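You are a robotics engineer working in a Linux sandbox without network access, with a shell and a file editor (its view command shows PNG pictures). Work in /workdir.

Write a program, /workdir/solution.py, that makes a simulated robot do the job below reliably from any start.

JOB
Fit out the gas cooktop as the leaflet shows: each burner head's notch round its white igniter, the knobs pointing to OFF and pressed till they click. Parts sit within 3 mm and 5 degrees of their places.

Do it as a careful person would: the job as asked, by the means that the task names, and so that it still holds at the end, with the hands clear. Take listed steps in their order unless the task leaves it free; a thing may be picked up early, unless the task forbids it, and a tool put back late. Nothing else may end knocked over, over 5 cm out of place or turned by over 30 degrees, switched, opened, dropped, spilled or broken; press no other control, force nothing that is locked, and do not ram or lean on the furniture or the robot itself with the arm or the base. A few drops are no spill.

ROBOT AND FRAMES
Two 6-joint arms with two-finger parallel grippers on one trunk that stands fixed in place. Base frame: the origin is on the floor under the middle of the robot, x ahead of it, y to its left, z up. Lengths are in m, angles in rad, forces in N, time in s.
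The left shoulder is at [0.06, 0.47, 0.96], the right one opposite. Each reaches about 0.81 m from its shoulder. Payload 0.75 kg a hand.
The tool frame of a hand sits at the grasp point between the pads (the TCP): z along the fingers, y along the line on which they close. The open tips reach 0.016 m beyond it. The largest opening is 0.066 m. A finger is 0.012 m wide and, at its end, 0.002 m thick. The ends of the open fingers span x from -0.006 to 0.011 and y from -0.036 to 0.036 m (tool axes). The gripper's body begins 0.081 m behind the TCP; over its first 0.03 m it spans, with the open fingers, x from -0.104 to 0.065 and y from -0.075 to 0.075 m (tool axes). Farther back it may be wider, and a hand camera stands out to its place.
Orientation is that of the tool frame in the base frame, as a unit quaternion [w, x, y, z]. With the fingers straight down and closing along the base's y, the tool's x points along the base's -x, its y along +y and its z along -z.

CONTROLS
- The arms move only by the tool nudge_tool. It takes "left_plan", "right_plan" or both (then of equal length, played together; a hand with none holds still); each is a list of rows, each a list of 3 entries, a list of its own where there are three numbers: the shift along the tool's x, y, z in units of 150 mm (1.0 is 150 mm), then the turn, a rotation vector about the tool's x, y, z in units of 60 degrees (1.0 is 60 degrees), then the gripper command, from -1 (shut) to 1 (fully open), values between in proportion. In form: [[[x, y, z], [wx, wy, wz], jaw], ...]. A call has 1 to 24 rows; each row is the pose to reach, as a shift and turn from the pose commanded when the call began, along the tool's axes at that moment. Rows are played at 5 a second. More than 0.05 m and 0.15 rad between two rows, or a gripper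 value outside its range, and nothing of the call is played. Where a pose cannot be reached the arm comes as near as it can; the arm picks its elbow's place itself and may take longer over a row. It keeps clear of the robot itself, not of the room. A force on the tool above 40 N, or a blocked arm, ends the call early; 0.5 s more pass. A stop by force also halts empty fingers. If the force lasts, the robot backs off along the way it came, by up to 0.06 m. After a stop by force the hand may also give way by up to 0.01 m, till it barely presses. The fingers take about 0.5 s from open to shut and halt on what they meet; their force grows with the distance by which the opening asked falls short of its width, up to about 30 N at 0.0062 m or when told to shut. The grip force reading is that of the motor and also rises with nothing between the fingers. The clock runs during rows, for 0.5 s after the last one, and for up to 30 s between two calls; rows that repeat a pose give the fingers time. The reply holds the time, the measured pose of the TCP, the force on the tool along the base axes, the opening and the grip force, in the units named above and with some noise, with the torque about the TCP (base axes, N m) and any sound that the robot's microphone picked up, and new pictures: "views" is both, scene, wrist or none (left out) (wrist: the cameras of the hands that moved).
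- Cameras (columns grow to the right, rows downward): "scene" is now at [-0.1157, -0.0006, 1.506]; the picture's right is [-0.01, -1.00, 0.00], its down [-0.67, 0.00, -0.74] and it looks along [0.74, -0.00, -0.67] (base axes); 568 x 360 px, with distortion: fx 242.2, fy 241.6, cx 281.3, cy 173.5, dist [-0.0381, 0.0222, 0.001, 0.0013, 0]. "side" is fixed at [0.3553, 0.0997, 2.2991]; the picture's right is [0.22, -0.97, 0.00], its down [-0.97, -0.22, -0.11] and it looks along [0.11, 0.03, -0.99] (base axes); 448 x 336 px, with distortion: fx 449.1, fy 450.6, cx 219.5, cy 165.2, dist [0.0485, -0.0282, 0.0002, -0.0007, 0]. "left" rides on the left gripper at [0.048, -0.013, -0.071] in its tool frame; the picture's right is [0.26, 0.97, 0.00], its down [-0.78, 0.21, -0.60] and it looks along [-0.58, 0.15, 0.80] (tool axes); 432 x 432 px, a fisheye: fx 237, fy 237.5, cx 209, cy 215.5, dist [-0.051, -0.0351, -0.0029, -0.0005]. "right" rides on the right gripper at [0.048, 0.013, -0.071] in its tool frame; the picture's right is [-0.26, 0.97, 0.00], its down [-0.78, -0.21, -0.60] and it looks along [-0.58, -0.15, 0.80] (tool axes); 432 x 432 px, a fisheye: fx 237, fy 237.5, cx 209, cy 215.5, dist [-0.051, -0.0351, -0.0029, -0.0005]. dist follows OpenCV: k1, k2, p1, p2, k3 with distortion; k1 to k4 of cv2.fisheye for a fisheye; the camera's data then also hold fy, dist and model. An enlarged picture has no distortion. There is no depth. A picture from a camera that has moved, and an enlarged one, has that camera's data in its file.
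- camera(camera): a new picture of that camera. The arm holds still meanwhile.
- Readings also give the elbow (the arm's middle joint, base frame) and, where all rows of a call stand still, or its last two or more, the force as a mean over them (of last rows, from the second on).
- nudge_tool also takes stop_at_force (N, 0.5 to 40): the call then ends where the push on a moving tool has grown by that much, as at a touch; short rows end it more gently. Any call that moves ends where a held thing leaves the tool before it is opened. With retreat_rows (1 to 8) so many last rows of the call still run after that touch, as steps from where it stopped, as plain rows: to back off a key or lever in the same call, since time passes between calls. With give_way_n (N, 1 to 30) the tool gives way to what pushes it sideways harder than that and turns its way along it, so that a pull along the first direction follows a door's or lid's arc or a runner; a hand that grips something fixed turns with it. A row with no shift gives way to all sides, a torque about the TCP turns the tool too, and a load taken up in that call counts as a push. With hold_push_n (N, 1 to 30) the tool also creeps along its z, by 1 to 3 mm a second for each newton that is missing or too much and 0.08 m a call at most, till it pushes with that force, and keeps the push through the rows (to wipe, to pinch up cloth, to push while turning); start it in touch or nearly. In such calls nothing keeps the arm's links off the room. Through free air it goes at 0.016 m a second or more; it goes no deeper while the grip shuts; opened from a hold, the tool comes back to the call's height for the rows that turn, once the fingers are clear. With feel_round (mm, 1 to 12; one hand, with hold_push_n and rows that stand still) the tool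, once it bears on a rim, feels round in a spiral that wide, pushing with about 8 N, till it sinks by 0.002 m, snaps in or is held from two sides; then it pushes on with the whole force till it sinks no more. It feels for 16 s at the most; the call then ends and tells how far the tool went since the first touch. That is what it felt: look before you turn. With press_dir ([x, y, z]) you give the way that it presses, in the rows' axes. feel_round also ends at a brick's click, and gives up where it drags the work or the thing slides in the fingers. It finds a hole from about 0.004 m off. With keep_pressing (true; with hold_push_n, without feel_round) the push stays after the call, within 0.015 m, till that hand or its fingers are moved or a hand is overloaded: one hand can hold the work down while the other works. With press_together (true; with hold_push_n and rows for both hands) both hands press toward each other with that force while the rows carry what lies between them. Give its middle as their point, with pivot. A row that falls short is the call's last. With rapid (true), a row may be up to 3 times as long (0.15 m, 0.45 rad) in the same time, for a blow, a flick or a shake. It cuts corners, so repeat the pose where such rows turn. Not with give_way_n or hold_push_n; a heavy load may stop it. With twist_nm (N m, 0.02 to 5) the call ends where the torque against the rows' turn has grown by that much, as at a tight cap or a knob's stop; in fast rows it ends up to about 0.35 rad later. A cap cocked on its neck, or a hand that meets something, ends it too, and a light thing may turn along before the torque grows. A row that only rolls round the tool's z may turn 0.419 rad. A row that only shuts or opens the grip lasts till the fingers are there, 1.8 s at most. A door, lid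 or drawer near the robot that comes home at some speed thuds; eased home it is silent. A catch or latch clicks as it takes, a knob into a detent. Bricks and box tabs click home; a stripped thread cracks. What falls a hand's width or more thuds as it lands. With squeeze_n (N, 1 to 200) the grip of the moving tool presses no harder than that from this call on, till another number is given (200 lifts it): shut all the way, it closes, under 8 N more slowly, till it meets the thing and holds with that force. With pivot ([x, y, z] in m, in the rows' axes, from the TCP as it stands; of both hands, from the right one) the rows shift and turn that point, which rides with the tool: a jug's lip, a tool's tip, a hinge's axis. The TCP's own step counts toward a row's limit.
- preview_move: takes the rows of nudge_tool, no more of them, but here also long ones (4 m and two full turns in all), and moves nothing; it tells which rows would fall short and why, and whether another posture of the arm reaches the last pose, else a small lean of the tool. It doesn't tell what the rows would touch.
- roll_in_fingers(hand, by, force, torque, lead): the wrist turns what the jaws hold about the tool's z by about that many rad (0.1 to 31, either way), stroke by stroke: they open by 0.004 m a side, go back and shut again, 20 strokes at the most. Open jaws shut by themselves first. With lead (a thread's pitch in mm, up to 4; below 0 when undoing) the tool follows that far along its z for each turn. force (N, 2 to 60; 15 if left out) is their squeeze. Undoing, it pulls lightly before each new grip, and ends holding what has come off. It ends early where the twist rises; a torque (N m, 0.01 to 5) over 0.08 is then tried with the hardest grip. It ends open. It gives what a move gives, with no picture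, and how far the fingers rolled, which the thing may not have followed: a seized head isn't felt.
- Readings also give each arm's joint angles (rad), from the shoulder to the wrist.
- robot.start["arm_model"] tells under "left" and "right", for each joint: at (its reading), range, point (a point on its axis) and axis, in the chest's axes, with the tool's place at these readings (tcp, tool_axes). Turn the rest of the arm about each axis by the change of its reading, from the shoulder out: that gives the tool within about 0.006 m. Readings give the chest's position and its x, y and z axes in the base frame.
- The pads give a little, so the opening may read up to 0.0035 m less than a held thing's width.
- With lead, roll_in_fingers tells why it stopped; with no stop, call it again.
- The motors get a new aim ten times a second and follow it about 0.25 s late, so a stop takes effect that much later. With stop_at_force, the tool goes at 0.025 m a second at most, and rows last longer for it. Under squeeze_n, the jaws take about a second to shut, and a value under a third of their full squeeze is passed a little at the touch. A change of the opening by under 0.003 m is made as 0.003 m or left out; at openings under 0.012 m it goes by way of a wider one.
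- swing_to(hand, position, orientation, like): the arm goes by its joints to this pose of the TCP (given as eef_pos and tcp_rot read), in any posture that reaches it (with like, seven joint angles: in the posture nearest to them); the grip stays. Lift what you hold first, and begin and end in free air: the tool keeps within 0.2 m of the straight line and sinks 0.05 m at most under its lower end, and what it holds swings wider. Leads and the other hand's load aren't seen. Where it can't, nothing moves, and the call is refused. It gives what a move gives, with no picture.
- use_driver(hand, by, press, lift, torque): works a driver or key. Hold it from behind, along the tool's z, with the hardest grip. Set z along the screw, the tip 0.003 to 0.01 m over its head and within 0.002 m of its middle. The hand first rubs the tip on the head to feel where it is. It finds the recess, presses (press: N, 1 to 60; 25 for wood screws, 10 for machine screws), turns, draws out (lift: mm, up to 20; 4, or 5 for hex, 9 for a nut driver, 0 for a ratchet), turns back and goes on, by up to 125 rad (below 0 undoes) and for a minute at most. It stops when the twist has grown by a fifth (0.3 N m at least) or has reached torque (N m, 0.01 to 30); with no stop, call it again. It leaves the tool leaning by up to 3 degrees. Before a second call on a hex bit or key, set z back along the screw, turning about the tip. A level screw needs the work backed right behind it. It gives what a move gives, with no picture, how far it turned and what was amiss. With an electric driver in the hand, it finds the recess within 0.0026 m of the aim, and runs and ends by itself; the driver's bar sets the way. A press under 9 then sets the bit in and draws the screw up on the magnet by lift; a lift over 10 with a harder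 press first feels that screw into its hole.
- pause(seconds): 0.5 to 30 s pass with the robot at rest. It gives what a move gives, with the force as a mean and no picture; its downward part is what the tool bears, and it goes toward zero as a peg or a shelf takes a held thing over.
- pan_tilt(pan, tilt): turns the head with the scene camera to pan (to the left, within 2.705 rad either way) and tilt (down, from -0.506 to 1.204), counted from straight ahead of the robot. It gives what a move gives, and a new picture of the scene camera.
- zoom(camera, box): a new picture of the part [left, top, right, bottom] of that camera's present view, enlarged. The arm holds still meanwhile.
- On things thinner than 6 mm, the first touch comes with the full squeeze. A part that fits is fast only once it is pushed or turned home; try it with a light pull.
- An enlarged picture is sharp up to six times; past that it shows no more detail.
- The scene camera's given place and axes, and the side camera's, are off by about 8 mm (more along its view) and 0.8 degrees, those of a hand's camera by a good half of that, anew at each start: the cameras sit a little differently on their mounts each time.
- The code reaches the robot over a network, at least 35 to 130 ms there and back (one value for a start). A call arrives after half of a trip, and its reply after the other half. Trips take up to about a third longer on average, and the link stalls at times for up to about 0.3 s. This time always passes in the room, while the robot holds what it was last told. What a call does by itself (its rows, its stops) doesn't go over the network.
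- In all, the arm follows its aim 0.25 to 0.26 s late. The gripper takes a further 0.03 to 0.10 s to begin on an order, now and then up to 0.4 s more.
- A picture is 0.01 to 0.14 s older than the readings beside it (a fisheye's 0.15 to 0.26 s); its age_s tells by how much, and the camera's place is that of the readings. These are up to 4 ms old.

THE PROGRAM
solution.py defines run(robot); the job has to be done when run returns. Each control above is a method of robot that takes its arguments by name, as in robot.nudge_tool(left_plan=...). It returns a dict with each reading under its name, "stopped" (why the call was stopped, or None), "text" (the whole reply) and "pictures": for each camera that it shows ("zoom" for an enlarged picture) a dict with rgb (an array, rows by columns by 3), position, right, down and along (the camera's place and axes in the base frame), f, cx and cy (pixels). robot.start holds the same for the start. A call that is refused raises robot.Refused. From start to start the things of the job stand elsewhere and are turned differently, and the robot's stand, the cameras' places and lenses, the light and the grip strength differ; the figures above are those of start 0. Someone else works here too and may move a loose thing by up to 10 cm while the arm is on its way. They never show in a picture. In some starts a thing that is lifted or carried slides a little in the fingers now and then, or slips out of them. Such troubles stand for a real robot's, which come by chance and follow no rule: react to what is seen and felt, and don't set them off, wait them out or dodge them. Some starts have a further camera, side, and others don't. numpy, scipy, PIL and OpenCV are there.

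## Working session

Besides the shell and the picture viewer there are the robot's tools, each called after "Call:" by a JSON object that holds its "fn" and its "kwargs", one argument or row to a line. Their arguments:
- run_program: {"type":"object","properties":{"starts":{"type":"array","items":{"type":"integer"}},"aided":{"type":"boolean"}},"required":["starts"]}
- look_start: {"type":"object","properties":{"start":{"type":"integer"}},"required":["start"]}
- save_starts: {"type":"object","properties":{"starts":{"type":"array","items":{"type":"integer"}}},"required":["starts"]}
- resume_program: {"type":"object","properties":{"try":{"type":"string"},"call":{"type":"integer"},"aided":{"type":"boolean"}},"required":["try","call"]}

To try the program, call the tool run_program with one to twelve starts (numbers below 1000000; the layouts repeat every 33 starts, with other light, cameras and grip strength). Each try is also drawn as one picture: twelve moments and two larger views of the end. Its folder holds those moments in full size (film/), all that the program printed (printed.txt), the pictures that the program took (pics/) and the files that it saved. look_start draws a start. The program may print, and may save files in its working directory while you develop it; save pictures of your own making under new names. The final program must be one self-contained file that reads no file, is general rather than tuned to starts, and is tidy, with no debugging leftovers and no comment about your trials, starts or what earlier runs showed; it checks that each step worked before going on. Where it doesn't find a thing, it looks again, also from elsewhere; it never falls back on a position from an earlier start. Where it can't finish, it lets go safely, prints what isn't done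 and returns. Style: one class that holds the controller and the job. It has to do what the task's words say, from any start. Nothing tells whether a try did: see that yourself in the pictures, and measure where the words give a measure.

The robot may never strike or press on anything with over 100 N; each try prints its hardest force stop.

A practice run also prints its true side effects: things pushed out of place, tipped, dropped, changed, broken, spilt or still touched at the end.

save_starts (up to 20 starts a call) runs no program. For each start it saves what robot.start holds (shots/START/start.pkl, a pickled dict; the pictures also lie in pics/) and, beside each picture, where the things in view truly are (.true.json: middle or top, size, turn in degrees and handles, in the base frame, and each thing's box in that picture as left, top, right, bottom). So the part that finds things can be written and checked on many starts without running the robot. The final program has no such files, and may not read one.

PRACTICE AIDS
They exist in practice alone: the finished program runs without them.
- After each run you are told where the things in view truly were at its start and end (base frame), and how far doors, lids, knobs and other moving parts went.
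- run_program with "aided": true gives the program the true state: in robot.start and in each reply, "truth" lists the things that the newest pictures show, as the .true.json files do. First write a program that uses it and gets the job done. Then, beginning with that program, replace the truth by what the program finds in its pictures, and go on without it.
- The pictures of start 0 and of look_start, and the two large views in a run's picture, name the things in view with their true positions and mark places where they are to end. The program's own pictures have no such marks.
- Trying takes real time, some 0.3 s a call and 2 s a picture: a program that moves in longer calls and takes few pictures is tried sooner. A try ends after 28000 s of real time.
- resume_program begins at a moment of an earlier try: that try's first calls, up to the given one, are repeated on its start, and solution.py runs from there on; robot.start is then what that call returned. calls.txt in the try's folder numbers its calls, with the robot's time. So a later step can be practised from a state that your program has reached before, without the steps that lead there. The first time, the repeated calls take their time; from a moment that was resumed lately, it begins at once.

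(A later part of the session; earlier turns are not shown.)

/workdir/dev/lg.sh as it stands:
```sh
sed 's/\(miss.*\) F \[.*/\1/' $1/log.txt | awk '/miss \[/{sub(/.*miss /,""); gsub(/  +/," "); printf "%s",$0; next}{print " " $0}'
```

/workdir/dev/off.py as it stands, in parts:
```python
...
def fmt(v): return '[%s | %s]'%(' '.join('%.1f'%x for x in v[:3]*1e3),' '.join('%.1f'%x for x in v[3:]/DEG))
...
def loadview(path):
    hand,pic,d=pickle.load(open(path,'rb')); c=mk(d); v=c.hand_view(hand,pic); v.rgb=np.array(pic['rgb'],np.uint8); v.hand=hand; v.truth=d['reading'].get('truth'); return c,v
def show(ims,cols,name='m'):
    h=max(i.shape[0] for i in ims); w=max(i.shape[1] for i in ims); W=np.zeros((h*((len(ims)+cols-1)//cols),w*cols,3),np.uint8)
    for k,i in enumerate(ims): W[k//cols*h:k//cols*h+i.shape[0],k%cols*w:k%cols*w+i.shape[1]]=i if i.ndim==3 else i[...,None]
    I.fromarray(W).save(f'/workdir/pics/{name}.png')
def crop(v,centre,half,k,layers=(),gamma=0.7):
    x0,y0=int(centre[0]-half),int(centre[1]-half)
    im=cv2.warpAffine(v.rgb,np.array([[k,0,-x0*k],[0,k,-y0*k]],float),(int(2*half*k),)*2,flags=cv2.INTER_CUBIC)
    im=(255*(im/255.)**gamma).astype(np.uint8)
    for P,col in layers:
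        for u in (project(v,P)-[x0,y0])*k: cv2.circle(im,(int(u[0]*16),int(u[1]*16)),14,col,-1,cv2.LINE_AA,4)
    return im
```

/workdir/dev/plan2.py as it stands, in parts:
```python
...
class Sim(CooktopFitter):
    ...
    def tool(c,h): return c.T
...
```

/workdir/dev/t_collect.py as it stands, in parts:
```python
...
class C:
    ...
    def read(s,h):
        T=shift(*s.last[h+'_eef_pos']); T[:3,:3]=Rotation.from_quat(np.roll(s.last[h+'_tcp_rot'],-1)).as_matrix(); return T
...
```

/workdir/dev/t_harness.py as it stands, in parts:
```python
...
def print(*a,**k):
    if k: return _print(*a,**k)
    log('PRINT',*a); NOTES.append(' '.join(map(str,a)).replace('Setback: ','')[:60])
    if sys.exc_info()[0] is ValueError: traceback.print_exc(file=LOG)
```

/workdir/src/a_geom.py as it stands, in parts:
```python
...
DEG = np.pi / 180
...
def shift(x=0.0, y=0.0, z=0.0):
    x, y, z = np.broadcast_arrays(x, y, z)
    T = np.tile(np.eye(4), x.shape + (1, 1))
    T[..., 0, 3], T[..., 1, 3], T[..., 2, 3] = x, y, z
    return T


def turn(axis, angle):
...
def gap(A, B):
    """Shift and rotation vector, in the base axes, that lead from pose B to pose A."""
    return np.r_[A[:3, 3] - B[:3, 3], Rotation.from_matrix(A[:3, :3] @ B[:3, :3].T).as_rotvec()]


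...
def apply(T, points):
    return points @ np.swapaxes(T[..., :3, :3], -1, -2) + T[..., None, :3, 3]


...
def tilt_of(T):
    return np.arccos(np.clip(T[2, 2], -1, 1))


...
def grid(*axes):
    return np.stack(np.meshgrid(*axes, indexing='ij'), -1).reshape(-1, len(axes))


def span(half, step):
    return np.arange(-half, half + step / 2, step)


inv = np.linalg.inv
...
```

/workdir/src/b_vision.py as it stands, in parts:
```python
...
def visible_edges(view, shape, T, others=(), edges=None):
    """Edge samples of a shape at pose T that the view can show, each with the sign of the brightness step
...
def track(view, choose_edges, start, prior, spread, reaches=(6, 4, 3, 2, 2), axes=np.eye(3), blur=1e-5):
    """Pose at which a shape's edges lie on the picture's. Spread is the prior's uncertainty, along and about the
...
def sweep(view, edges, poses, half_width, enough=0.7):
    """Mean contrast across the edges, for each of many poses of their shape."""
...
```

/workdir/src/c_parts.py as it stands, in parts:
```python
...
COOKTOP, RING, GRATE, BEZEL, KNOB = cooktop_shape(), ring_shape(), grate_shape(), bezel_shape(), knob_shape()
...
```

```bash
cd /workdir; cat src/b_vision.py; cat dev/t_harness.py dev/t_b.py dev/off.py dev/build.py
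```

```text
# ---------------------------------------------------------------- shapes
# A solid is an upright tube or box. An edge sample is a point, a tangent and the way it shows: always, or only
# where it is the outline, of something black or of something glossy.

CREASE, BLACK, GLOSSY = 0, 1, 2


def tube(inner, outer, low, high, x=0.0, y=0.0):
    return np.r_[0, np.array([x, y, inner, outer, low, high]) * MM]


def box(half_x, half_y, low, high, x=0.0, y=0.0):
    return np.r_[1, np.array([x, y, half_x, half_y, low, high]) * MM]


def circle(radius, z, x=0.0, y=0.0, count=48, skip=0.0, shows=CREASE):
    a = skip + (np.arange(count) + 0.5) * (2 * np.pi - 2 * skip) / count
    points = np.c_[x + radius * np.cos(a), y + radius * np.sin(a), np.full(count, z)] * MM
    return np.c_[points, -np.sin(a), np.cos(a), np.zeros(count), np.full(count, shows)]


def line(start, end, count, shows=CREASE):
    start, end = np.array(start) * MM, np.array(end) * MM
    points = start + (end - start) * (np.arange(count)[:, None] + 0.5) / count
    return np.c_[points, np.tile(np.r_[(end - start) / norm(end - start), shows], (count, 1))]


def black_edges(solid, count):
    """Rims of a black tube, or the long edges of a black box."""
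    x, y, a, b, low, high = solid[1:] / MM
    if not solid[0]:
        return np.vstack([circle(r, z, x, y, count, shows=BLACK) for r in (a, b) if r for z in (low, high)])
    along, across = (np.array([a, 0, 0]), np.array([0, b, 0]))[::1 if a > b else -1]
    middles = [np.array([x, y, z]) + side * across for side in (-1, 1) for z in (low, high)]
    return np.vstack([line(m - along, m + along, count, BLACK) for m in middles])


def flanks(radius, low, high, x=0.0, y=0.0, count=24, shows=BLACK):
    """Upright lines all round a cylinder, of which a view keeps those on its outline."""
    feet = circle(radius, low, x, y, count)[:, :3] / MM
    return np.vstack([line(foot, foot + [0, 0, high - low], 4, shows) for foot in feet])


def first_hit(solids, origin, rays):
    """Multiple of each ray at which it first meets one of the solids."""
    rays = np.where(np.abs(rays) < 1e-9, 1e-9, rays)
    square = rays[:, 0] ** 2 + rays[:, 1] ** 2

    def slab(axis, low, high):
        a, b = (low - origin[axis]) / rays[:, axis], (high - origin[axis]) / rays[:, axis]
        return np.minimum(a, b), np.maximum(a, b)

    def cylinder(x, y, radius):
        middle = ((x - origin[0]) * rays[:, 0] + (y - origin[1]) * rays[:, 1]) / square
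        half = middle ** 2 - ((origin[0] - x) ** 2 + (origin[1] - y) ** 2 - radius ** 2) / square
        root = np.sqrt(np.maximum(half, 0))
        return np.where(half > 0, middle - root, np.inf), np.where(half > 0, middle + root, -np.inf)

    nearest = np.full(len(rays), np.inf)
    for is_box, x, y, a, b, low, high in solids:
        enter, leave = slab(2, low, high)
        for lo, hi in [slab(0, x - a, x + a), slab(1, y - b, y + b)] if is_box else [cylinder(x, y, b)]:
            enter, leave = np.maximum(enter, lo), np.minimum(leave, hi)
        if a and not is_box:
            lo, hi = cylinder(x, y, a)
            enter = np.where((enter > lo) & (enter < hi), hi, enter)
        nearest = np.where((enter < leave) & (enter > 0), np.minimum(nearest, enter), nearest)
    return nearest


# ---------------------------------------------------------------- pictures

def camera_pose(picture):
    u, _, v = np.linalg.svd(np.array([picture['right'], picture['down'], picture['along']]).T)
    T = shift(*picture['position'])
    T[:3, :3] = u @ v
    return T


def make_view(picture, pose):
    rgb = np.asarray(picture['rgb'], np.float32)
    view = Record(pose=pose, focal=np.array([picture['f'], picture.get('fy', picture['f'])]),
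                  centre=np.array([picture['cx'], picture['cy']]),
                  fisheye=list(picture['dist']) if picture.get('model') == 'fisheye' else None,
                  image=cv2.GaussianBlur(rgb, (0, 0), 0.6), valid=np.zeros(rgb.shape[:2], np.uint8))
    view.log = np.log(cv2.GaussianBlur(rgb, (0, 0), 0.9) + 25)
    view.valid[4:-4, 4:-4] = 1
    if view.fisheye:
        rows, columns = np.indices(view.valid.shape)
        view.valid[np.hypot(columns - view.centre[0], rows - view.centre[1]) > 0.92 * view.focal[0]] = 0
    return view


def project(view, points):
    X = (points - view.pose[:3, 3]) @ view.pose[:3, :3]
    if not view.fisheye:
        return X[..., :2] / np.maximum(X[..., 2:], 1e-3) * view.focal + view.centre
    radius = np.maximum(norm(X[..., :2], axis=-1, keepdims=True), 1e-9)
    angle = np.arctan2(radius, X[..., 2:])
    bent = angle * np.polyval(np.r_[view.fisheye[::-1], 1], np.minimum(angle, 1.2) ** 2)
    return X[..., :2] / radius * bent * view.focal + view.centre


def sample(image, pixels):
    """Nearest pixels of an image; places outside it take its border."""
    columns = np.clip(pixels[..., 0] + 0.5, 0, image.shape[1] - 1).astype(np.int32)
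    rows = np.clip(pixels[..., 1] + 0.5, 0, image.shape[0] - 1).astype(np.int32)
    return image[rows, columns]


def image_normals(view, points, tangents):
    pixels = project(view, points)
    along = project(view, points + 1e-4 * tangents) - pixels
    return pixels, along[:, ::-1] * [-1, 1] / np.maximum(norm(along, axis=1, keepdims=True), 1e-9)


def visible_edges(view, shape, T, others=(), edges=None):
    """Edge samples of a shape at pose T that the view can show, each with the sign of the brightness step
    along its normal (0 if unknown). Others are pairs of solids and pose that may stand in the way."""
    edges = shape.edges if edges is None else edges
    points, tangents = apply(T, edges[:, :3]), edges[:, 3:6] @ T[:3, :3].T
    pixels, normals = image_normals(view, points, tangents)
    keep = sample(view.valid, pixels) > 0
    edges, points, tangents, pixels, normals = (a[keep] for a in (edges, points, tangents, pixels, normals))
    eye = view.pose[:3, 3]
    side = np.cross(points - eye, tangents)
    side /= np.maximum(norm(side, axis=1, keepdims=True), 1e-12)
    gain = ((project(view, points + 1e-4 * side) - pixels) * normals).sum(1, keepdims=True) / 1e-4
    side /= np.where(np.abs(gain) < 1e-6, 1e-6, gain)

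    def hits(solids, pose, offsets):
        rays = np.vstack([points - eye + k * side for k in offsets]) @ pose[:3, :3]
        return first_hit(solids, (eye - pose[:3, 3]) @ pose[:3, :3], rays).reshape(len(offsets), -1)

    keep = hits(shape.solids, T, (-0.2, 0.2)).max(0) > 0.995
    for solids, pose in others:
        keep &= hits(solids, pose, (-2.0, 2.0)).min(0) > 0.985
    far_back, back, front, far_front = hits(shape.outlined, T, (-1.5, -0.1, 0.1, 1.5)) < 3
    keep &= (edges[:, 6] == CREASE) | ((back != front) & (back == far_back) & (front == far_front))
    return np.c_[edges[:, :6], np.where(edges[:, 6] == BLACK, np.where(back, 1, -1), 0)][keep]


def find_steps(view, pixels, normals, signs, reach):
    """Offset along each normal to the brightness or colour step nearby, and the trust in it."""
    offsets = np.arange(-reach - 1.5, reach + 1.51, 0.5)
    grid = (pixels[:, None] + normals[:, None] * offsets[:, None]).astype(np.float32)
    values = cv2.remap(view.image, grid[..., 0], grid[..., 1], cv2.INTER_CUBIC, borderMode=cv2.BORDER_REPLICATE)
    slope = (values[:, 4:] - values[:, :-4]) / 2
    size = np.where(signs[:, None] * slope.sum(2) < 0, 0, norm(slope, axis=2) / np.sqrt(3))
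    before, here, after = size[:, :-2], size[:, 1:-1], size[:, 2:]
    offsets = offsets[3:-3]
    peaks = np.where((here >= before) & (here > after), here, 0)
    best = np.arange(len(pixels)), np.argmax(np.sqrt(peaks) * np.exp(-0.6 * (offsets / reach) ** 2), axis=1)
    bulge = np.minimum(before[best] - 2 * here[best] + after[best], -1e-6)
    fine = 0.5 * np.clip(0.5 * (before[best] - after[best]) / bulge, -1, 1)
    return offsets[best[1]] + fine, np.clip(peaks[best] / 4 - 1, 0, 1)


def track(view, choose_edges, start, prior, spread, reaches=(6, 4, 3, 2, 2), axes=np.eye(3), blur=1e-5):
    """Pose at which a shape's edges lie on the picture's. Spread is the prior's uncertainty, along and about the
    axes (rows, in the shape's frame); blur is the share by which rounded rims may seem wider or narrower.
    Support is the share of edge samples found within a pixel."""
    T, swell, fit = start, 0.0, Record(pose=start, support=0.0, count=0, weight=np.zeros((6, 6)))
    stiffness = np.diag(1 / np.square([*spread, blur]))
    stiffness[:6, :6] = np.kron(np.eye(2), axes).T @ stiffness[:6, :6] @ np.kron(np.eye(2), axes)
    steps = np.array([twist(1e-5 * e) for e in np.eye(6)] + [np.diag([1 + 1e-5, 1 + 1e-5, 1, 1])])
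    for index, reach in enumerate(reaches):
        if index % 2 == 0:
            edges = choose_edges(T)
        if len(edges) < 8:
            return fit
        points = edges[:, :3] * [1 + swell, 1 + swell, 1]
        pixels, normals = image_normals(view, apply(T, points), edges[:, 3:6] @ T[:3, :3].T)
        offsets, trust = find_steps(view, pixels, normals, edges[:, 6], reach)
        J = ((project(view, apply(T @ steps, points)) - pixels) * normals).sum(2).T / 1e-5
        drift, change = np.r_[untwist(inv(prior) @ T), swell], np.zeros(7)
        for scale in np.array([0.6, 0.4, 0.25, 0.25]) * reach:
            w = trust / (1 + ((offsets - J @ change) / scale) ** 2) ** 2
            w *= 4 / max(1.0, w.sum() / 40)
            weight = J.T @ (J * w[:, None])
            change = np.linalg.solve(weight + stiffness, J.T @ (w * offsets) - stiffness @ drift)
        T, swell = T @ twist(change[:6]), swell + change[6]
        found = (np.abs(offsets - J @ change) < 1.0) * trust
        fit = Record(pose=T, support=found.mean(), count=found.sum(), weight=weight[:6, :6])
    return fit


def sweep(view, edges, poses, half_width, enough=0.7):
    """Mean contrast across the edges, for each of many poses of their shape."""
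    edges = edges[np.abs(edges[:, 5]) < 0.5]
    if len(edges) < 4:
        return np.zeros(len(poses))
    edges = edges[np.linspace(0, len(edges) - 1, min(len(edges), 90)).astype(int)]
    across = np.c_[edges[:, 4], -edges[:, 3], np.zeros(len(edges))] * half_width
    scores = []
    for chunk in np.array_split(poses, len(poses) // 2000 + 1):
        a, b = (project(view, apply(chunk, edges[:, :3] + k * across)) for k in (-1, 1))
        step = sample(view.log, b) - sample(view.log, a)
        contrast = np.where(edges[:, 6] == 0, norm(step, axis=2), step.sum(2) * edges[:, 6] / np.sqrt(3))
        scores.append((np.clip(contrast / enough, -1, 1) * sample(view.valid, a)).mean(1))
    return np.concatenate(scores)


def best_turn(view, shape, T):
    """T turned so that the shape's mark lies on the picture's."""
    if shape.mark is None:
        return T
    poses = T @ turn('z', np.arange(0, 360, 3) * DEG)
    mark = np.c_[shape.mark[:, :6], np.zeros(len(shape.mark))]
    return poses[np.argmax(sweep(view, mark, poses, 0.0015, 2.0))]


import pickle, time, os, sys, traceback
np.set_printoptions(precision=1, suppress=True, linewidth=200)
LOG=open('log.txt','w',buffering=1)
def log(*a): print(*a,file=LOG)
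SHAPES={s.name:s for s,_ in STEPS}
def fmt(v): return '[%s | %s]'%(' '.join('%.1f'%x for x in v[:3]*1e3),' '.join('%.1f'%x for x in v[3:]/DEG))
class Dev(CooktopFitter):
    n=0; npic=0; truth=None
    def call(s,control,**kw):
        r=CooktopFitter.call(s,control,**kw); s.n+=1
        if r.get('truth'):
            s.truth=r['truth']
            for t in s.truth:
                if t['name']=='gas cooktop': s.known={'hob':t}
        if r.get('stopped'): log(s.n,'STOP',r['stopped'])
        extra=[l for l in r.get('text','').split('\n') if l and 'joints allow' not in l and not l.startswith(('left_','right_','clock','chest','head pan','truth'))]
        if extra and control not in('camera','zoom','pan_tilt'): log(s.n,'TEXT',' / '.join(extra)[:300])
        return r
    def state(s):
        d=dict(vars(s)); d.pop('robot'); d.pop('troubles'); d['reading']={k:v for k,v in s.reading.items() if k!='pictures'}
        d['parts']=[dict(vars(p),shape=p.shape.name) for p in s.parts]; d['held']=s.held and dict(vars(s.held),part=[i for i,p in enumerate(s.parts) if p is s.held.part][0])
        return d
    def restore(s,d):
        vars(s).update(d); s.leaflet=d['leaflet'] if 'leaflet' in d else flat(*s.hob[:3,3],0); s.parts=[Record(**dict(p,shape=SHAPES[p['shape']])) for p in d['parts']]
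        for p in s.parts: vars(p).setdefault('last',None)
        if not isinstance(s.table,Delaunay) and s.table is not None: s.table=Delaunay(grid(*s.table.T))
        s.held=d['held'] and Record(**dict(d['held'],part=s.parts[d['held']['part']]))
    def mark(s,name=''):
        pickle.dump(s.state(),open(f'state_{s.n}.pkl','wb')); log('=== MARK',s.n,name,'t',s.reading['clock'],'cpu',round(time.process_time()))
    def resume(s):
        if s.robot.start['clock']<1: return False
        import glob
        st=s.robot.start; key=lambda r: np.r_[r['left_eef_pos'],r['right_eef_pos'],r['left_joint angles'],r['right_joint angles'],r['clock']*1e-3]
        fs=sorted(glob.glob('/workdir/runs/*/state_*.pkl'),reverse=True); log('start',st['clock'],st['left_eef_pos'],len(fs),os.getcwd())
        ds=[pickle.load(open(f,'rb')) for f in fs]; e=[norm(key(d['reading'])-key(st)) for d in ds]; i=int(np.argmin(e))
        s.restore(ds[i]); s.target=ds[i].get('target',{h:s.tool(h) for h in HANDS}); s.n=int(fs[i].split('_')[-1][:-4]); log('resumed',fs[i],e[i]); return True
    def hand_view(s,hand,picture=None,reading=None):
        if picture is None:
            picture=s.call('camera',camera=hand)['pictures'][hand]
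            pickle.dump((hand,picture,s.state()),open(f'view_{s.n}.pkl','wb'))
        v=CooktopFitter.hand_view(s,hand,picture,reading); v.rgb=picture['rgb']; v.n=s.n; v.im=np.array(v.rgb,np.uint8).copy(); return v
    def draw(s,v,shape,T,col,E=None):
        E=visible_edges(v,shape,T) if E is None else E
        for u in project(v,apply(T,E[:,:3])): cv2.circle(v.im,(int(u[0]*16),int(u[1]*16)),9,col,-1,cv2.LINE_AA,4)
        cv2.imwrite(f'fit_{v.n:04d}.png',v.im[...,::-1])
    def locate_hob(s,v):
        H=s.hob; f=CooktopFitter.locate_hob(s,v); log(s.n,' hob',fmt(untwist(inv(H)@f.pose)),'sup %.2f %d'%(f.support,f.count)); s.draw(v,COOKTOP,f.pose,(0,255,0),s.hob_edges(v,f.pose)); return f
    def locate_part(s,v,part,expected,*a,**k):
        f=CooktopFitter.locate_part(s,v,part,expected,*a,**k); s.error=untwist(inv(expected)@f.pose); log(s.n,' part',part.shape.name,fmt(gap(f.pose,expected)),'sup %.2f %d'%(f.support,f.count)); s.draw(v,part.shape,f.pose,(255,0,255)); return f
    def locate_held(s,v):
        g=s.held.grip; f=CooktopFitter.locate_held(s,v); log(s.n,' held',fmt(gap(inv(v.tool)@f.pose,g)),'sup %.2f %d'%(f.support,f.count),'tilt %.1f'%(tilt_of(f.pose)/DEG),'op',s.opening(s.held.hand)); s.draw(v,s.held.part.shape,f.pose,(255,0,255)); return f
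    def miss(s,hand,T,points):
        e=CooktopFitter.miss(s,hand,T,points); log(s.n,'   miss',e[np.argmax(norm(e,axis=1))]*1e3,'F',s.reading[hand+'_wrist_force']); return e
    def scene_view(s):
        v=CooktopFitter.scene_view(s); pickle.dump((v,s.state()),open(f'scene_{s.n}.pkl','wb')); return v

    def rel(s,goal,tag=''):
        f=s.look_at_load(True); hand=s.held.hand
        log(s.n,'  >>',tag,'part vs goal',fmt(gap(s.tool(hand)@s.held.grip,s.hob@goal)),'cmd-read',fmt(gap(s.command[hand],s.read_pose(hand))),'F',s.reading[hand+'_wrist_force'])
    def zoomat(s,h,point,half,name):
        v=CooktopFitter.hand_view(s,h); u=project(v,point); box=[int(u[0]-half),int(u[1]-half),int(u[0]+half),int(u[1]+half)]
        r=s.call('zoom',camera=h,box=box); p=r['pictures']['zoom']; cv2.imwrite(name+'.png',np.array(p['rgb'])[...,::-1])
        base=camera_pose(s.call('camera',camera=h)['pictures'][h]); pose=v.pose@inv(base)@camera_pose(p)
        pickle.dump((p,pose,s.state()),open(name+'.pkl','wb'))

    known={}
    def true_error(s,part):
        """Truth: the part against its place, in the cooktop's axes."""
        if not s.truth: return None
        hob=s.known.get('hob'); name=part.shape.name
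        ts=[t for t in s.truth if name in t['name'] and not (name=='knob' and 'bezel' in t['name'])]
        if not ts or not hob: return None
        H=flat(*hob['centre'][:2],0.786,(hob['yaw']+90)*DEG); G=H@part.place
        t=min(ts,key=lambda t:norm(np.array(t['centre'])-G[:3,3])); e=(np.array(t['centre'])-G[:3,3]-[0,0,t['size'][2]/2])@H[:3,:3]
        dy=wrap((t['yaw']-hob['yaw'])*DEG,part.shape.period)/DEG if part.shape.period else 0
        return '(%.1f %.1f %.1f tilt %s yaw %.0f)'%(*(e*1e3),t['tilt'],dy)
    def carry_out(s,b):
        log('PLAN',[i for i,p in enumerate(s.parts) if p is b.part][0],b.part.shape.name,b.hand,'lean %.0f cost %.1f'%(np.arccos(-b.hold[2,2])/DEG,b.cost),b.action.__name__,b.part.pose[:3,3]*1e3,b.target[:3,3]*1e3); CooktopFitter.carry_out(s,b)
    def plan_tow(s,p):
        r=CooktopFitter.plan_tow(s,p); log('PLAN tow',r[0]*1e3,r[1]*1e3); return r
    def survey(s):
        H=s.hob; CooktopFitter.survey(s); log(s.n,'SURVEY',H is not None and fmt(gap(s.hob,H)),'missing',[p.shape.name for p in s.parts if p.pose is None])
    def lift(s,m):
        CooktopFitter.lift(s,m); log(s.n,'LIFTED grip vs plan',fmt(gap(s.held.grip,inv(m.hold))))
    def inspect(s,hand,part,goal):
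        e=CooktopFitter.inspect(s,hand,part,goal); log(s.n,'INSPECT',part.shape.name,'ok' if e else 'BAD',fmt(s.error),'TRUE',s.true_error(part)); return e
    def insert(s,goal,aside):
        e=CooktopFitter.insert(s,goal,aside); log(s.n,'INSERT',s.held.part.shape.name,e,fmt(untwist(inv(s.hob@goal)@s.load_pose())),'TRUE',s.true_error(s.held.part)); return e
    def lower(s,target,beyond):
        h=s.held.hand; a=gap(s.tool(h)@s.held.grip,target); r=CooktopFitter.lower(s,target,beyond)
        log(s.n,' lower',fmt(a),'->',fmt(gap(s.tool(h)@s.held.grip,target)),'F',r[h+'_wrist_force']); return r
    def relax(s,h):
        a=s.tool(h); F=s.reading[h+'_wrist_force']; CooktopFitter.relax(s,h); log(s.n,' relax',F,'->',s.reading[h+'_wrist_force'],fmt(gap(s.tool(h),a)))

    def advance(s):
        r=CooktopFitter.advance(s); s.mark(); return r
    skip=False
    def start_over(s):
        if s.skip: s.skip=False; return
        CooktopFitter.start_over(s); s.mark('over')
    def assign(s,fits,parts):
        CooktopFitter.assign(s,fits,parts)
        if s.hob_home is not None:
            for p in parts: log(s.n,'FOUND',p.shape.name,p.pose is not None and (p.pose[:3,3]*1e3,round(tilt_of(p.pose)/DEG)),[(round(f.score,2),*(f.pose[:3,3]*1e3).round().astype(int).tolist()) for f in sorted(fits,key=lambda f:-f.score) if f.shape is p.shape][:4],'TRUE',[(t['centre'],t['tilt']) for t in s.truth or [] if p.shape.name in t['name']])
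NOTES=[]; _print=print
def print(*a,**k):
    if k: return _print(*a,**k)
    log('PRINT',*a); NOTES.append(' '.join(map(str,a)).replace('Setback: ','')[:60])
    if sys.exc_info()[0] is ValueError: traceback.print_exc(file=LOG)
def run(robot):
    s=Dev(robot)
    try:
        s.skip=s.resume(); s.work()
        s.scene_view(); log('END',[s.true_error(p) for p in s.parts])
    except Exception as e: traceback.print_exc(file=LOG); NOTES.append('EXC '+repr(e)[:80])
    _print(NOTES)
import sys,glob,json,time,pickle,os,PIL.Image as I
src=''.join(open(f).read() for f in sorted(glob.glob('/workdir/src/*.py')))
exec(src)
np.set_printoptions(precision=2, suppress=True, linewidth=200)
SHAPES={s.name:s for s,_ in STEPS}
def fmt(v): return '[%s | %s]'%(' '.join('%.1f'%x for x in v[:3]*1e3),' '.join('%.1f'%x for x in v[3:]/DEG))
def mk(d):
    c=CooktopFitter.__new__(CooktopFitter); vars(c).update(d); c.parts=[Record(**{'last':None,**p,'shape':SHAPES[p['shape']]}) for p in d['parts']]; vars(c).setdefault('decoys',[])
    c.leaflet=d['leaflet'] if 'leaflet' in d else flat(*c.hob[:3,3],0)
    c.held=d['held'] and Record(**dict(d['held'],part=c.parts[d['held']['part']])); return c
def loadview(path):
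    hand,pic,d=pickle.load(open(path,'rb')); c=mk(d); v=c.hand_view(hand,pic); v.rgb=np.array(pic['rgb'],np.uint8); v.hand=hand; v.truth=d['reading'].get('truth'); return c,v
def show(ims,cols,name='m'):
    h=max(i.shape[0] for i in ims); w=max(i.shape[1] for i in ims); W=np.zeros((h*((len(ims)+cols-1)//cols),w*cols,3),np.uint8)
    for k,i in enumerate(ims): W[k//cols*h:k//cols*h+i.shape[0],k%cols*w:k%cols*w+i.shape[1]]=i if i.ndim==3 else i[...,None]
    I.fromarray(W).save(f'/workdir/pics/{name}.png')
def crop(v,centre,half,k,layers=(),gamma=0.7):
    x0,y0=int(centre[0]-half),int(centre[1]-half)
    im=cv2.warpAffine(v.rgb,np.array([[k,0,-x0*k],[0,k,-y0*k]],float),(int(2*half*k),)*2,flags=cv2.INTER_CUBIC)
    im=(255*(im/255.)**gamma).astype(np.uint8)
    for P,col in layers:
        for u in (project(v,P)-[x0,y0])*k: cv2.circle(im,(int(u[0]*16),int(u[1]*16)),14,col,-1,cv2.LINE_AA,4)
    return im
import glob,sys
src=''.join(open(f).read() for f in sorted(glob.glob('/workdir/src/*.py')))
if len(sys.argv)>1:
    src+='\nWATCH=%s\n'%(sys.argv[2] if len(sys.argv)>2 else 900)+open('/workdir/dev/guard.py').read()+open('/workdir/dev/t_harness.py').read()+open(f'/workdir/dev/t_{sys.argv[1]}.py').read()
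compile(src,'s','exec'); open('/workdir/solution.py','w').write(src); print(src.count('\n'),'lines')
```

```bash
cd /workdir; sh dev/lg.sh runs/037_start17 | grep -E "PLAN|PRINT|STOP|SURVEY|FOUND|INSPECT|INSERT|TEXT|END" | cut -c1-210 | head -70; ls runs/037_start17 | grep -v -E "^(fit|view|state|scene)_"
```

```text
 7 SURVEY False missing ['grate']
 PLAN 0 drip ring left lean 27 cost 1.8 seat [469.4 640.6 739.8] [650.7 229.3 785.6]
 51 INSERT drip ring True [1.6 -0.8 1.1 | -0.3 -0.0 0.1] TRUE (2.0 -1.0 0.0 tilt 0 yaw 0)
 56 INSPECT drip ring ok [-0.2 1.1 -0.1 | 0.1 0.1 -0.0] TRUE (2.0 -1.0 0.0 tilt 0 yaw 0)
 PLAN tow [524.3  63.9 785.6] [-47.4  41.5   0. ]
 PLAN 2 large burner head left lean 24 cost 8.0 put_down [425.6 -77.4 739.7] [410.  270.  739.6]
 PLAN tow [524.3  63.9 785.6] [-47.4  41.5   0. ]
 PLAN 4 large burner cap left lean 0 cost 6.4 put_down [429.4 181.5 739.3] [460.  670.  739.6]
 PLAN tow [524.3  63.9 785.6] [-47.4  41.5   0. ]
 101 FOUND grate False [(np.float64(1.42), 727, -225, 740), (np.float64(0.27), 769, 298, 740), (np.float64(0.21), 200, -442, 740)] TRUE [([0.793, 0.444, 0.765], 0), ([0.722, -0.235, 0.765], 0)]
 101 SURVEY [-38.7 24.3 0.0 | 0.0 0.0 -9.0] missing ['grate']
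 PLAN 1 drip ring right lean 27 cost 2.3 seat [ 472.5 -332.9  740.2] [595.8  14.3 785.6]
 118 INSERT drip ring True [0.3 0.1 -0.1 | 0.3 0.2 -0.0] TRUE (0.6 1.0 0.0 tilt 0 yaw 0)
 123 INSPECT drip ring ok [0.4 -0.8 -0.0 | 0.0 -0.0 0.0] TRUE (0.6 1.0 0.0 tilt 0 yaw 0)
 PLAN 2 large burner head left lean 17 cost 2.4 seat [410.  270.  739.6] [628.9 248.3 791.6]
 142 INSERT large burner head True [0.7 0.0 -0.6 | -0.0 -0.5 -0.1] TRUE (-0.1 -0.2 0.0 tilt 0 yaw 0)
 147 INSPECT large burner head ok [0.7 -0.3 0.2 | -0.0 -0.0 -0.3] TRUE (-0.1 -0.2 0.0 tilt 0 yaw 0)
 PLAN 3 small burner head left lean 35 cost 7.2 seat [556.9 527.8 739.6] [596.1  13.7 791.6]
 PLAN 3 small burner head left lean 35 cost 8.0 seat [554.6 527.7 737. ] [596.1  13.7 791.6]
 167 INSERT small burner head False [-1.6 1.0 8.7 | 0.1 0.6 -0.2] TRUE (1.9 -0.8 9.0 tilt 4 yaw 0)
 179 INSERT small burner head True [-0.6 0.7 1.9 | 0.4 0.5 -0.3] TRUE (0.8 0.1 2.0 tilt 4 yaw 0)
 184 INSPECT small burner head ok [-0.3 0.1 -0.3 | -0.0 -0.1 0.3] TRUE (0.8 0.1 0.0 tilt 0 yaw 0)
 PLAN 4 large burner cap left lean 9 cost 2.3 seat [460.  670.  739.6] [628.4 247.4 809.6]
 201 INSERT large burner cap True [-0.5 -0.3 -0.1 | -0.1 -0.1 -0.2] TRUE (-0.4 -0.6 -0.0 tilt 1 yaw 0)
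 206 INSPECT large burner cap ok [0.1 0.0 0.0 | -0.1 0.0 -0.0] TRUE (-0.5 0.4 -0.0 tilt 0 yaw 0)
 PLAN 5 small burner cap left lean 35 cost 6.1 seat [398.2 101.7 739.3] [596.4  13.7 809.6]
 223 INSERT small burner cap True [0.7 1.3 0.8 | 0.3 -0.2 -0.1] TRUE (-1.6 0.8 1.0 tilt 3 yaw 0)
 228 INSPECT small burner cap ok [0.2 0.0 -0.1 | -0.1 -0.1 -0.0] TRUE (-0.5 -0.0 -0.0 tilt 0 yaw 0)
 PLAN 6 grate right lean 30 cost 99.9 slide [ 726.9 -224.7  739.6] [ 656.5 -250.6  739.6]
 PLAN 6 grate right lean 45 cost 36.9 pass_over [ 656.1 -251.8  739.3] [380.    0.  825.6]
 PRINT Setback: the grate does not show in the fingers
 258 TEXT heard: thud
 264 FOUND grate False [(np.float64(0.22), 200, -442, 740)] TRUE [([0.793, 0.444, 0.765], 0), ([0.342, -0.05, 0.026], 180)]
 264 FOUND grate False [(np.float64(0.22), 200, -442, 740)] TRUE [([0.793, 0.444, 0.765], 0), ([0.342, -0.05, 0.026], 180)]
 264 SURVEY [0.4 1.0 0.0 | 0.0 0.0 -0.1] missing ['grate', 'grate']
 267 FOUND grate False [(np.float64(0.35), 429, 100, 770), (np.float64(0.27), 352, 57, 753), (np.float64(0.18), 425, 19, 772)] TRUE [([0.793, 0.444, 0.765], 0), ([0.342, -0.05, 0.026], 180)]
 269 FOUND grate False [(np.float64(0.44), 708, 455, 739), (np.float64(0.41), 707, 437, 744), (np.float64(0.4), 633, 454, 739), (np.float64(0.31), 612, 363, 778)] TRUE [([0.793, 0.444, 0.765], 0), ([0.342, -0.0
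 272 FOUND grate False [] TRUE [([0.793, 0.444, 0.765], 0), ([0.342, -0.05, 0.026], 180)]
 275 FOUND grate False [] TRUE [([0.793, 0.444, 0.765], 0), ([0.342, -0.05, 0.026], 180)]
 277 FOUND grate False [] TRUE [([0.793, 0.444, 0.765], 0), ([0.342, -0.05, 0.026], 180)]
 279 FOUND grate False [(np.float64(0.32), 446, 101, 772), (np.float64(0.26), 437, 41, 775), (np.float64(0.25), 448, 114, 770), (np.float64(0.22), 522, -22, 784)] TRUE [([0.793, 0.444, 0.765], 0), ([0.342, -0.0
 283 FOUND grate False [(np.float64(0.26), 529, -103, 776), (np.float64(0.23), 542, -96, 774), (np.float64(0.15), 439, -103, 765)] TRUE [([0.793, 0.444, 0.765], 0), ([0.342, -0.05, 0.026], 180)]
 PRINT Setback: the grate is not to be seen
 290 FOUND grate False [(np.float64(0.22), 202, -448, 740)] TRUE [([0.793, 0.444, 0.765], 0), ([0.342, -0.05, 0.026], 180)]
 290 FOUND grate False [(np.float64(0.22), 202, -448, 740)] TRUE [([0.793, 0.444, 0.765], 0), ([0.342, -0.05, 0.026], 180)]
 290 SURVEY [0.0 0.0 0.0 | 0.0 0.0 -0.0] missing ['grate', 'grate']
 293 FOUND grate False [(np.float64(0.32), 432, 103, 767), (np.float64(0.21), 432, 78, 769), (np.float64(0.21), 429, 25, 769)] TRUE [([0.793, 0.444, 0.765], 0), ([0.342, -0.05, 0.026], 180)]
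 295 FOUND grate False [(np.float64(0.47), 708, 455, 739), (np.float64(0.4), 708, 437, 743), (np.float64(0.34), 708, 470, 739), (np.float64(0.33), 696, 433, 757)] TRUE [([0.793, 0.444, 0.765], 0), ([0.342, -0.0
 298 FOUND grate False [] TRUE [([0.793, 0.444, 0.765], 0), ([0.342, -0.05, 0.026], 180)]
 301 FOUND grate False [] TRUE [([0.793, 0.444, 0.765], 0), ([0.342, -0.05, 0.026], 180)]
 303 FOUND grate False [(np.float64(0.41), 381, 223, 763), (np.float64(0.25), 528, 198, 783)] TRUE [([0.793, 0.444, 0.765], 0), ([0.342, -0.05, 0.026], 180)]
 305 FOUND grate False [(np.float64(0.44), 445, 101, 767), (np.float64(0.29), 436, 29, 774)] TRUE [([0.793, 0.444, 0.765], 0), ([0.342, -0.05, 0.026], 180)]
 309 FOUND grate False [(np.float64(0.27), 538, -97, 776), (np.float64(0.16), 437, -100, 763)] TRUE [([0.793, 0.444, 0.765], 0), ([0.342, -0.05, 0.026], 180)]
 PRINT Setback: the grate is not to be seen
 316 FOUND grate False [(np.float64(0.22), 202, -447, 740), (np.float64(0.19), 775, 181, 740)] TRUE [([0.793, 0.444, 0.765], 0), ([0.342, -0.05, 0.026], 180)]
 316 FOUND grate False [(np.float64(0.22), 202, -447, 740), (np.float64(0.19), 775, 181, 740)] TRUE [([0.793, 0.444, 0.765], 0), ([0.342, -0.05, 0.026], 180)]
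 316 SURVEY [-0.0 0.0 0.0 | 0.0 0.0 0.0] missing ['grate', 'grate']
 319 FOUND grate False [(np.float64(0.29), 352, 57, 756), (np.float64(0.27), 434, 99, 771), (np.float64(0.21), 422, 23, 768), (np.float64(0.19), 432, 75, 770)] TRUE [([0.793, 0.444, 0.765], 0), ([0.342, -0.05, 
 321 FOUND grate False [(np.float64(0.45), 708, 455, 739), (np.float64(0.38), 710, 439, 741), (np.float64(0.37), 748, 369, 776), (np.float64(0.33), 708, 470, 739)] TRUE [([0.793, 0.444, 0.765], 0), ([0.342, -0.
 324 FOUND grate False [] TRUE [([0.793, 0.444, 0.765], 0), ([0.342, -0.05, 0.026], 180)]
 327 FOUND grate False [(np.float64(0.29), 390, 291, 749)] TRUE [([0.793, 0.444, 0.765], 0), ([0.342, -0.05, 0.026], 180)]
 329 FOUND grate False [(np.float64(0.28), 379, 225, 763), (np.float64(0.21), 470, 273, 772)] TRUE [([0.793, 0.444, 0.765], 0), ([0.342, -0.05, 0.026], 180)]
 331 FOUND grate False [(np.float64(0.3), 446, 104, 770), (np.float64(0.26), 436, 29, 774), (np.float64(0.25), 448, 114, 771)] TRUE [([0.793, 0.444, 0.765], 0), ([0.342, -0.05, 0.026], 180)]
 335 FOUND grate False [(np.float64(0.28), 541, -97, 775), (np.float64(0.17), 439, -102, 764)] TRUE [([0.793, 0.444, 0.765], 0), ([0.342, -0.05, 0.026], 180)]
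 PRINT Setback: the grate is not to be seen
 342 FOUND grate False [(np.float64(0.21), 202, -448, 740), (np.float64(0.2), 775, 181, 740)] TRUE [([0.793, 0.444, 0.765], 0), ([0.342, -0.05, 0.026], 180)]
 342 FOUND grate False [(np.float64(0.21), 202, -448, 740), (np.float64(0.2), 775, 181, 740)] TRUE [([0.793, 0.444, 0.765], 0), ([0.342, -0.05, 0.026], 180)]
 342 SURVEY [-0.0 -0.0 0.0 | 0.0 0.0 0.0] missing ['grate', 'grate']
 345 FOUND grate False [(np.float64(0.31), 350, 57, 756), (np.float64(0.3), 433, 99, 771), (np.float64(0.28), 431, 95, 770), (np.float64(0.24), 421, 23, 767)] TRUE [([0.793, 0.444, 0.765], 0), ([0.342, -0.05, 0
 347 FOUND grate False [(np.float64(0.46), 708, 455, 738), (np.float64(0.4), 709, 439, 743), (np.float64(0.37), 708, 470, 739), (np.float64(0.34), 612, 363, 779)] TRUE [([0.793, 0.444, 0.765], 0), ([0.342, -0.0
calls.txt
film
film.png
log.txt
pics
printed.txt
solution.py
```

```bash
cd /workdir; sh dev/lg.sh runs/037_start17 | awk '/PLAN 6 grate right lean 30/{f=1} f{print; n++} n>34{exit}' | cut -c1-200; ls runs/037_start17/ | grep -E "fit_02[3-5]|scene_(7|101|264)\."; cat > /tmp/v1.py <<'E'
exec(open('/workdir/dev/off.py').read())
v,d=pickle.load(open('/workdir/runs/037_start17/scene_7.pkl','rb'))
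im=np.clip(v.image,0,255).astype(np.uint8); print(im.shape); show([im],1,'m')
fs=sorted(glob.glob('/workdir/runs/037_start17/fit_02[3-5]*.png'))[-4:]; print(fs)
show([np.array(I.open(f)) for f in fs],4,'m2')
E
timeout 100 python3 /tmp/v1.py
```

```text
 PLAN 6 grate right lean 30 cost 99.9 slide [ 726.9 -224.7  739.6] [ 656.5 -250.6  739.6]
 233  part grate [1.6 -1.1 -0.1 | -0.0 -0.0 -0.0] sup 0.96 122
[ 0.4 -0.2 -1.2] 235  part grate [0.3 0.2 -0.2 | -0.0 -0.1 0.0] sup 1.00 79
[-0.1 -0.2 -0.4] 239  relax [13.4, 3.4, -6.5] -> [-4.9, -1.0, -2.5] [-0.9 -0.1 0.3 | 0.2 0.1 -0.1]
 243  part grate [1.0 -0.4 0.0 | -0.0 -0.1 -0.5] sup 1.00 101
 === MARK 243  t 422.2 cpu 43
 PLAN 6 grate right lean 45 cost 36.9 pass_over [ 656.1 -251.8  739.3] [380.    0.  825.6]
 245  part grate [0.0 0.1 0.6 | -0.2 -0.1 0.1] sup 1.00 139
[-0.5 -0.2 -0.6] 247  part grate [-0.1 -0.1 0.3 | -0.1 -0.1 -0.0] sup 0.92 108
[-0.1 1. 0.1] 251  held [0.1 -0.1 0.3 | 0.1 -0.2 0.3] sup 0.87 81 tilt 0.0 op 0.0066
 251 LIFTED grip vs plan [0.7 -0.1 0.3 | 0.2 -0.2 -0.0]
 255  held [-0.1 0.2 2.4 | -0.1 0.7 0.5] sup 0.12 11 tilt 0.4 op 0.0073
 PRINT Setback: the grate does not show in the fingers
 257  held [0.2 -0.2 2.1 | -0.0 0.9 0.6] sup 0.11 10 tilt 0.6 op 0.0073
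 258 TEXT heard: thud
 264 FOUND grate False [(np.float64(0.22), 200, -442, 740)] TRUE [([0.793, 0.444, 0.765], 0), ([0.342, -0.05, 0.026], 180)]
 264 FOUND grate False [(np.float64(0.22), 200, -442, 740)] TRUE [([0.793, 0.444, 0.765], 0), ([0.342, -0.05, 0.026], 180)]
 264 SURVEY [0.4 1.0 0.0 | 0.0 0.0 -0.1] missing ['grate', 'grate']
 === MARK 264 over t 446.8 cpu 59
 267 FOUND grate False [(np.float64(0.35), 429, 100, 770), (np.float64(0.27), 352, 57, 753), (np.float64(0.18), 425, 19, 772)] TRUE [([0.793, 0.444, 0.765], 0), ([0.342, -0.05, 0.026], 180)]
 269 FOUND grate False [(np.float64(0.44), 708, 455, 739), (np.float64(0.41), 707, 437, 744), (np.float64(0.4), 633, 454, 739), (np.float64(0.31), 612, 363, 778)] TRUE [([0.793, 0.444, 0.765], 0), ([0
 272 FOUND grate False [] TRUE [([0.793, 0.444, 0.765], 0), ([0.342, -0.05, 0.026], 180)]
 275 FOUND grate False [] TRUE [([0.793, 0.444, 0.765], 0), ([0.342, -0.05, 0.026], 180)]
 277 FOUND grate False [] TRUE [([0.793, 0.444, 0.765], 0), ([0.342, -0.05, 0.026], 180)]
 279 FOUND grate False [(np.float64(0.32), 446, 101, 772), (np.float64(0.26), 437, 41, 775), (np.float64(0.25), 448, 114, 770), (np.float64(0.22), 522, -22, 784)] TRUE [([0.793, 0.444, 0.765], 0), ([0
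 283 FOUND grate False [(np.float64(0.26), 529, -103, 776), (np.float64(0.23), 542, -96, 774), (np.float64(0.15), 439, -103, 765)] TRUE [([0.793, 0.444, 0.765], 0), ([0.342, -0.05, 0.026], 180)]
 PRINT Setback: the grate is not to be seen
 290 FOUND grate False [(np.float64(0.22), 202, -448, 740)] TRUE [([0.793, 0.444, 0.765], 0), ([0.342, -0.05, 0.026], 180)]
 290 FOUND grate False [(np.float64(0.22), 202, -448, 740)] TRUE [([0.793, 0.444, 0.765], 0), ([0.342, -0.05, 0.026], 180)]
 290 SURVEY [0.0 0.0 0.0 | 0.0 0.0 -0.0] missing ['grate', 'grate']
 === MARK 290 over t 563.7 cpu 128
 293 FOUND grate False [(np.float64(0.32), 432, 103, 767), (np.float64(0.21), 432, 78, 769), (np.float64(0.21), 429, 25, 769)] TRUE [([0.793, 0.444, 0.765], 0), ([0.342, -0.05, 0.026], 180)]
 295 FOUND grate False [(np.float64(0.47), 708, 455, 739), (np.float64(0.4), 708, 437, 743), (np.float64(0.34), 708, 470, 739), (np.float64(0.33), 696, 433, 757)] TRUE [([0.793, 0.444, 0.765], 0), ([0
 298 FOUND grate False [] TRUE [([0.793, 0.444, 0.765], 0), ([0.342, -0.05, 0.026], 180)]
 301 FOUND grate False [] TRUE [([0.793, 0.444, 0.765], 0), ([0.342, -0.05, 0.026], 180)]
fit_0233.png
fit_0235.png
fit_0243.png
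fit_0245.png
fit_0247.png
fit_0251.png
fit_0255.png
fit_0257.png
scene_101.pkl
scene_264.pkl
scene_7.pkl
(576, 1225, 3)
['/workdir/runs/037_start17/fit_0247.png', '/workdir/runs/037_start17/fit_0251.png', '/workdir/runs/037_start17/fit_0255.png', '/workdir/runs/037_start17/fit_0257.png']
```

View /workdir/pics/m.png

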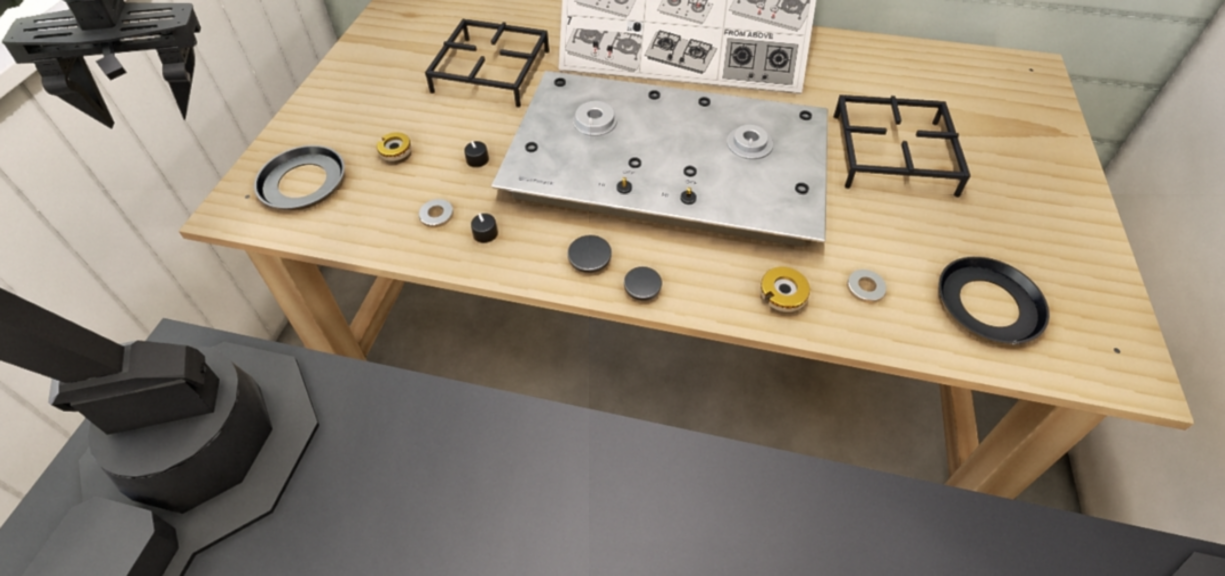

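View /workdir/pics/m2.png

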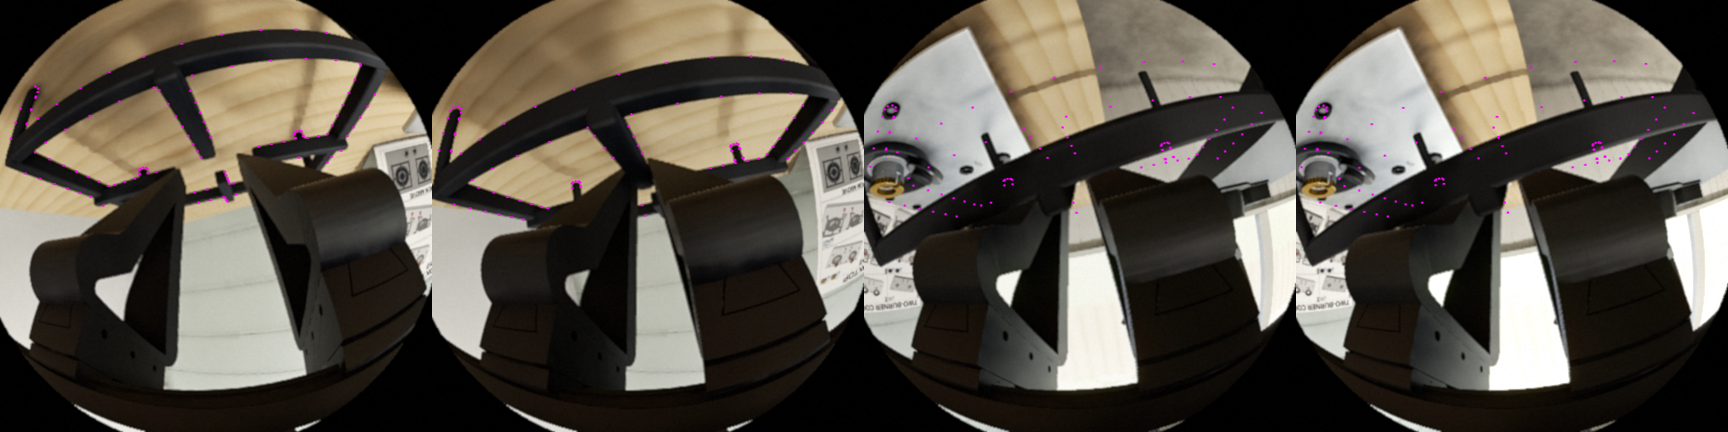

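```bash
cd /workdir; cat > /tmp/v1.py <<'E'
exec(open('/workdir/dev/off.py').read())
c,v=loadview('/workdir/runs/037_start17/view_255.pkl')
print([(t['name'],t['centre'],t['tilt'],t['yaw']) for t in v.truth if 'grate' in t['name'] or 'small burner cap' in t['name']])
shape=GRATE; expected=v.tool@c.held.grip
slides = grid(span(90, 3) * DEG, span(0.016, 0.002), span(0.016, 0.002))
pad = v.tool @ shift(0.003, 0, 0.011)
poses = pad @ shift(slides[:, 1], 0, slides[:, 2]) @ turn('y', slides[:, 0]) @ inv(pad) @ expected
best=[]
for a in np.unique(slides[:,0]):
    m=slides[:,0]==a; P=poses[m]
    sc=sweep(v,visible_edges(v,shape,P[len(P)//2]),P,0.0015); i=np.argmax(sc); best.append((sc[i],a/DEG,slides[m][i,1:]*1e3,P[i]))
best.sort(key=lambda b:-b[0]); ims=[]
for b in best[:4]:
    f=track(v,lambda T:visible_edges(v,shape,T),b[3],b[3],[0.003]*3+[0.05]*3,(6,4,3,2,2))
    print(b[:3],f.support,f.count,fmt(gap(inv(v.tool)@f.pose,c.held.grip)),tilt_of(f.pose)/DEG, apply(inv(f.pose),pad[None,:3,3])*1e3)
    ims.append(crop(v,(216,216),216,1,[(apply(f.pose,visible_edges(v,shape,f.pose)[:,:3]),(255,0,255))]))
show(ims,4)
print(v.tool[:3,3], expected[:3,3])
E
timeout 100 python3 /tmp/v1.py; sed -n 249,259p runs/037_start17/calls.txt | cut -c1-160; ls runs/037_start17/film
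```

```text
[('burner grate', [0.793, 0.444, 0.765], 0, 179.0), ('small burner cap', [0.547, 0.033, 0.805], 154, -120.0), ('burner grate', [0.384, -0.021, 0.838], 30, -92.0)]
(np.float64(0.18157177295899302), np.float64(18.0), array([  4., -12.])) 0.09375 3.0 [20.4 0.5 -18.3 | -0.6 17.6 1.6] 17.32457439916872 [[-15.78   0.65  45.54]]
(np.float64(0.17791493436951059), np.float64(24.0), array([ -6., -16.])) 0.11688311688311688 9.0 [13.4 1.2 -26.3 | -0.2 23.9 -1.2] 23.620734152390344 [[-15.76  -1.5   34.16]]
(np.float64(0.17480791281151487), np.float64(-81.0), array([  0., -16.])) 0.11705684524691987 10.535116072222788 [-64.3 2.1 -47.8 | 0.9 -77.6 -0.6] 77.9207735752411 [[-40.4   -2.29  32.54]]
(np.float64(0.17438948194747875), np.float64(21.0), array([-4., 14.])) 0.1621781353831757 12.487716424504528 [15.6 -0.2 7.0 | -0.8 22.6 -1.2] 22.330425023241457 [[-44.88   0.62  49.27]]
[ 0.38 -0.03  0.89] [0.38 0.   0.83]
249 430.8 s nudge_tool
250 432.1 s nudge_tool
251 432.2 s camera
252 437.8 s nudge_tool
253 439.7 s nudge_tool
254 440.7 s nudge_tool
255 440.8 s camera
256 441.9 s nudge_tool
257 442.0 s camera
258 443.1 s nudge_tool
259 445.0 s nudge_tool
00_0s.png
01_60s.png
02_122s.png
03_179s.png
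04_298s.png
05_421s.png
06_667s.png
07_948s.png
08_1187s.png
09_1396s.png
10_1744s.png
11_1952s.png
```

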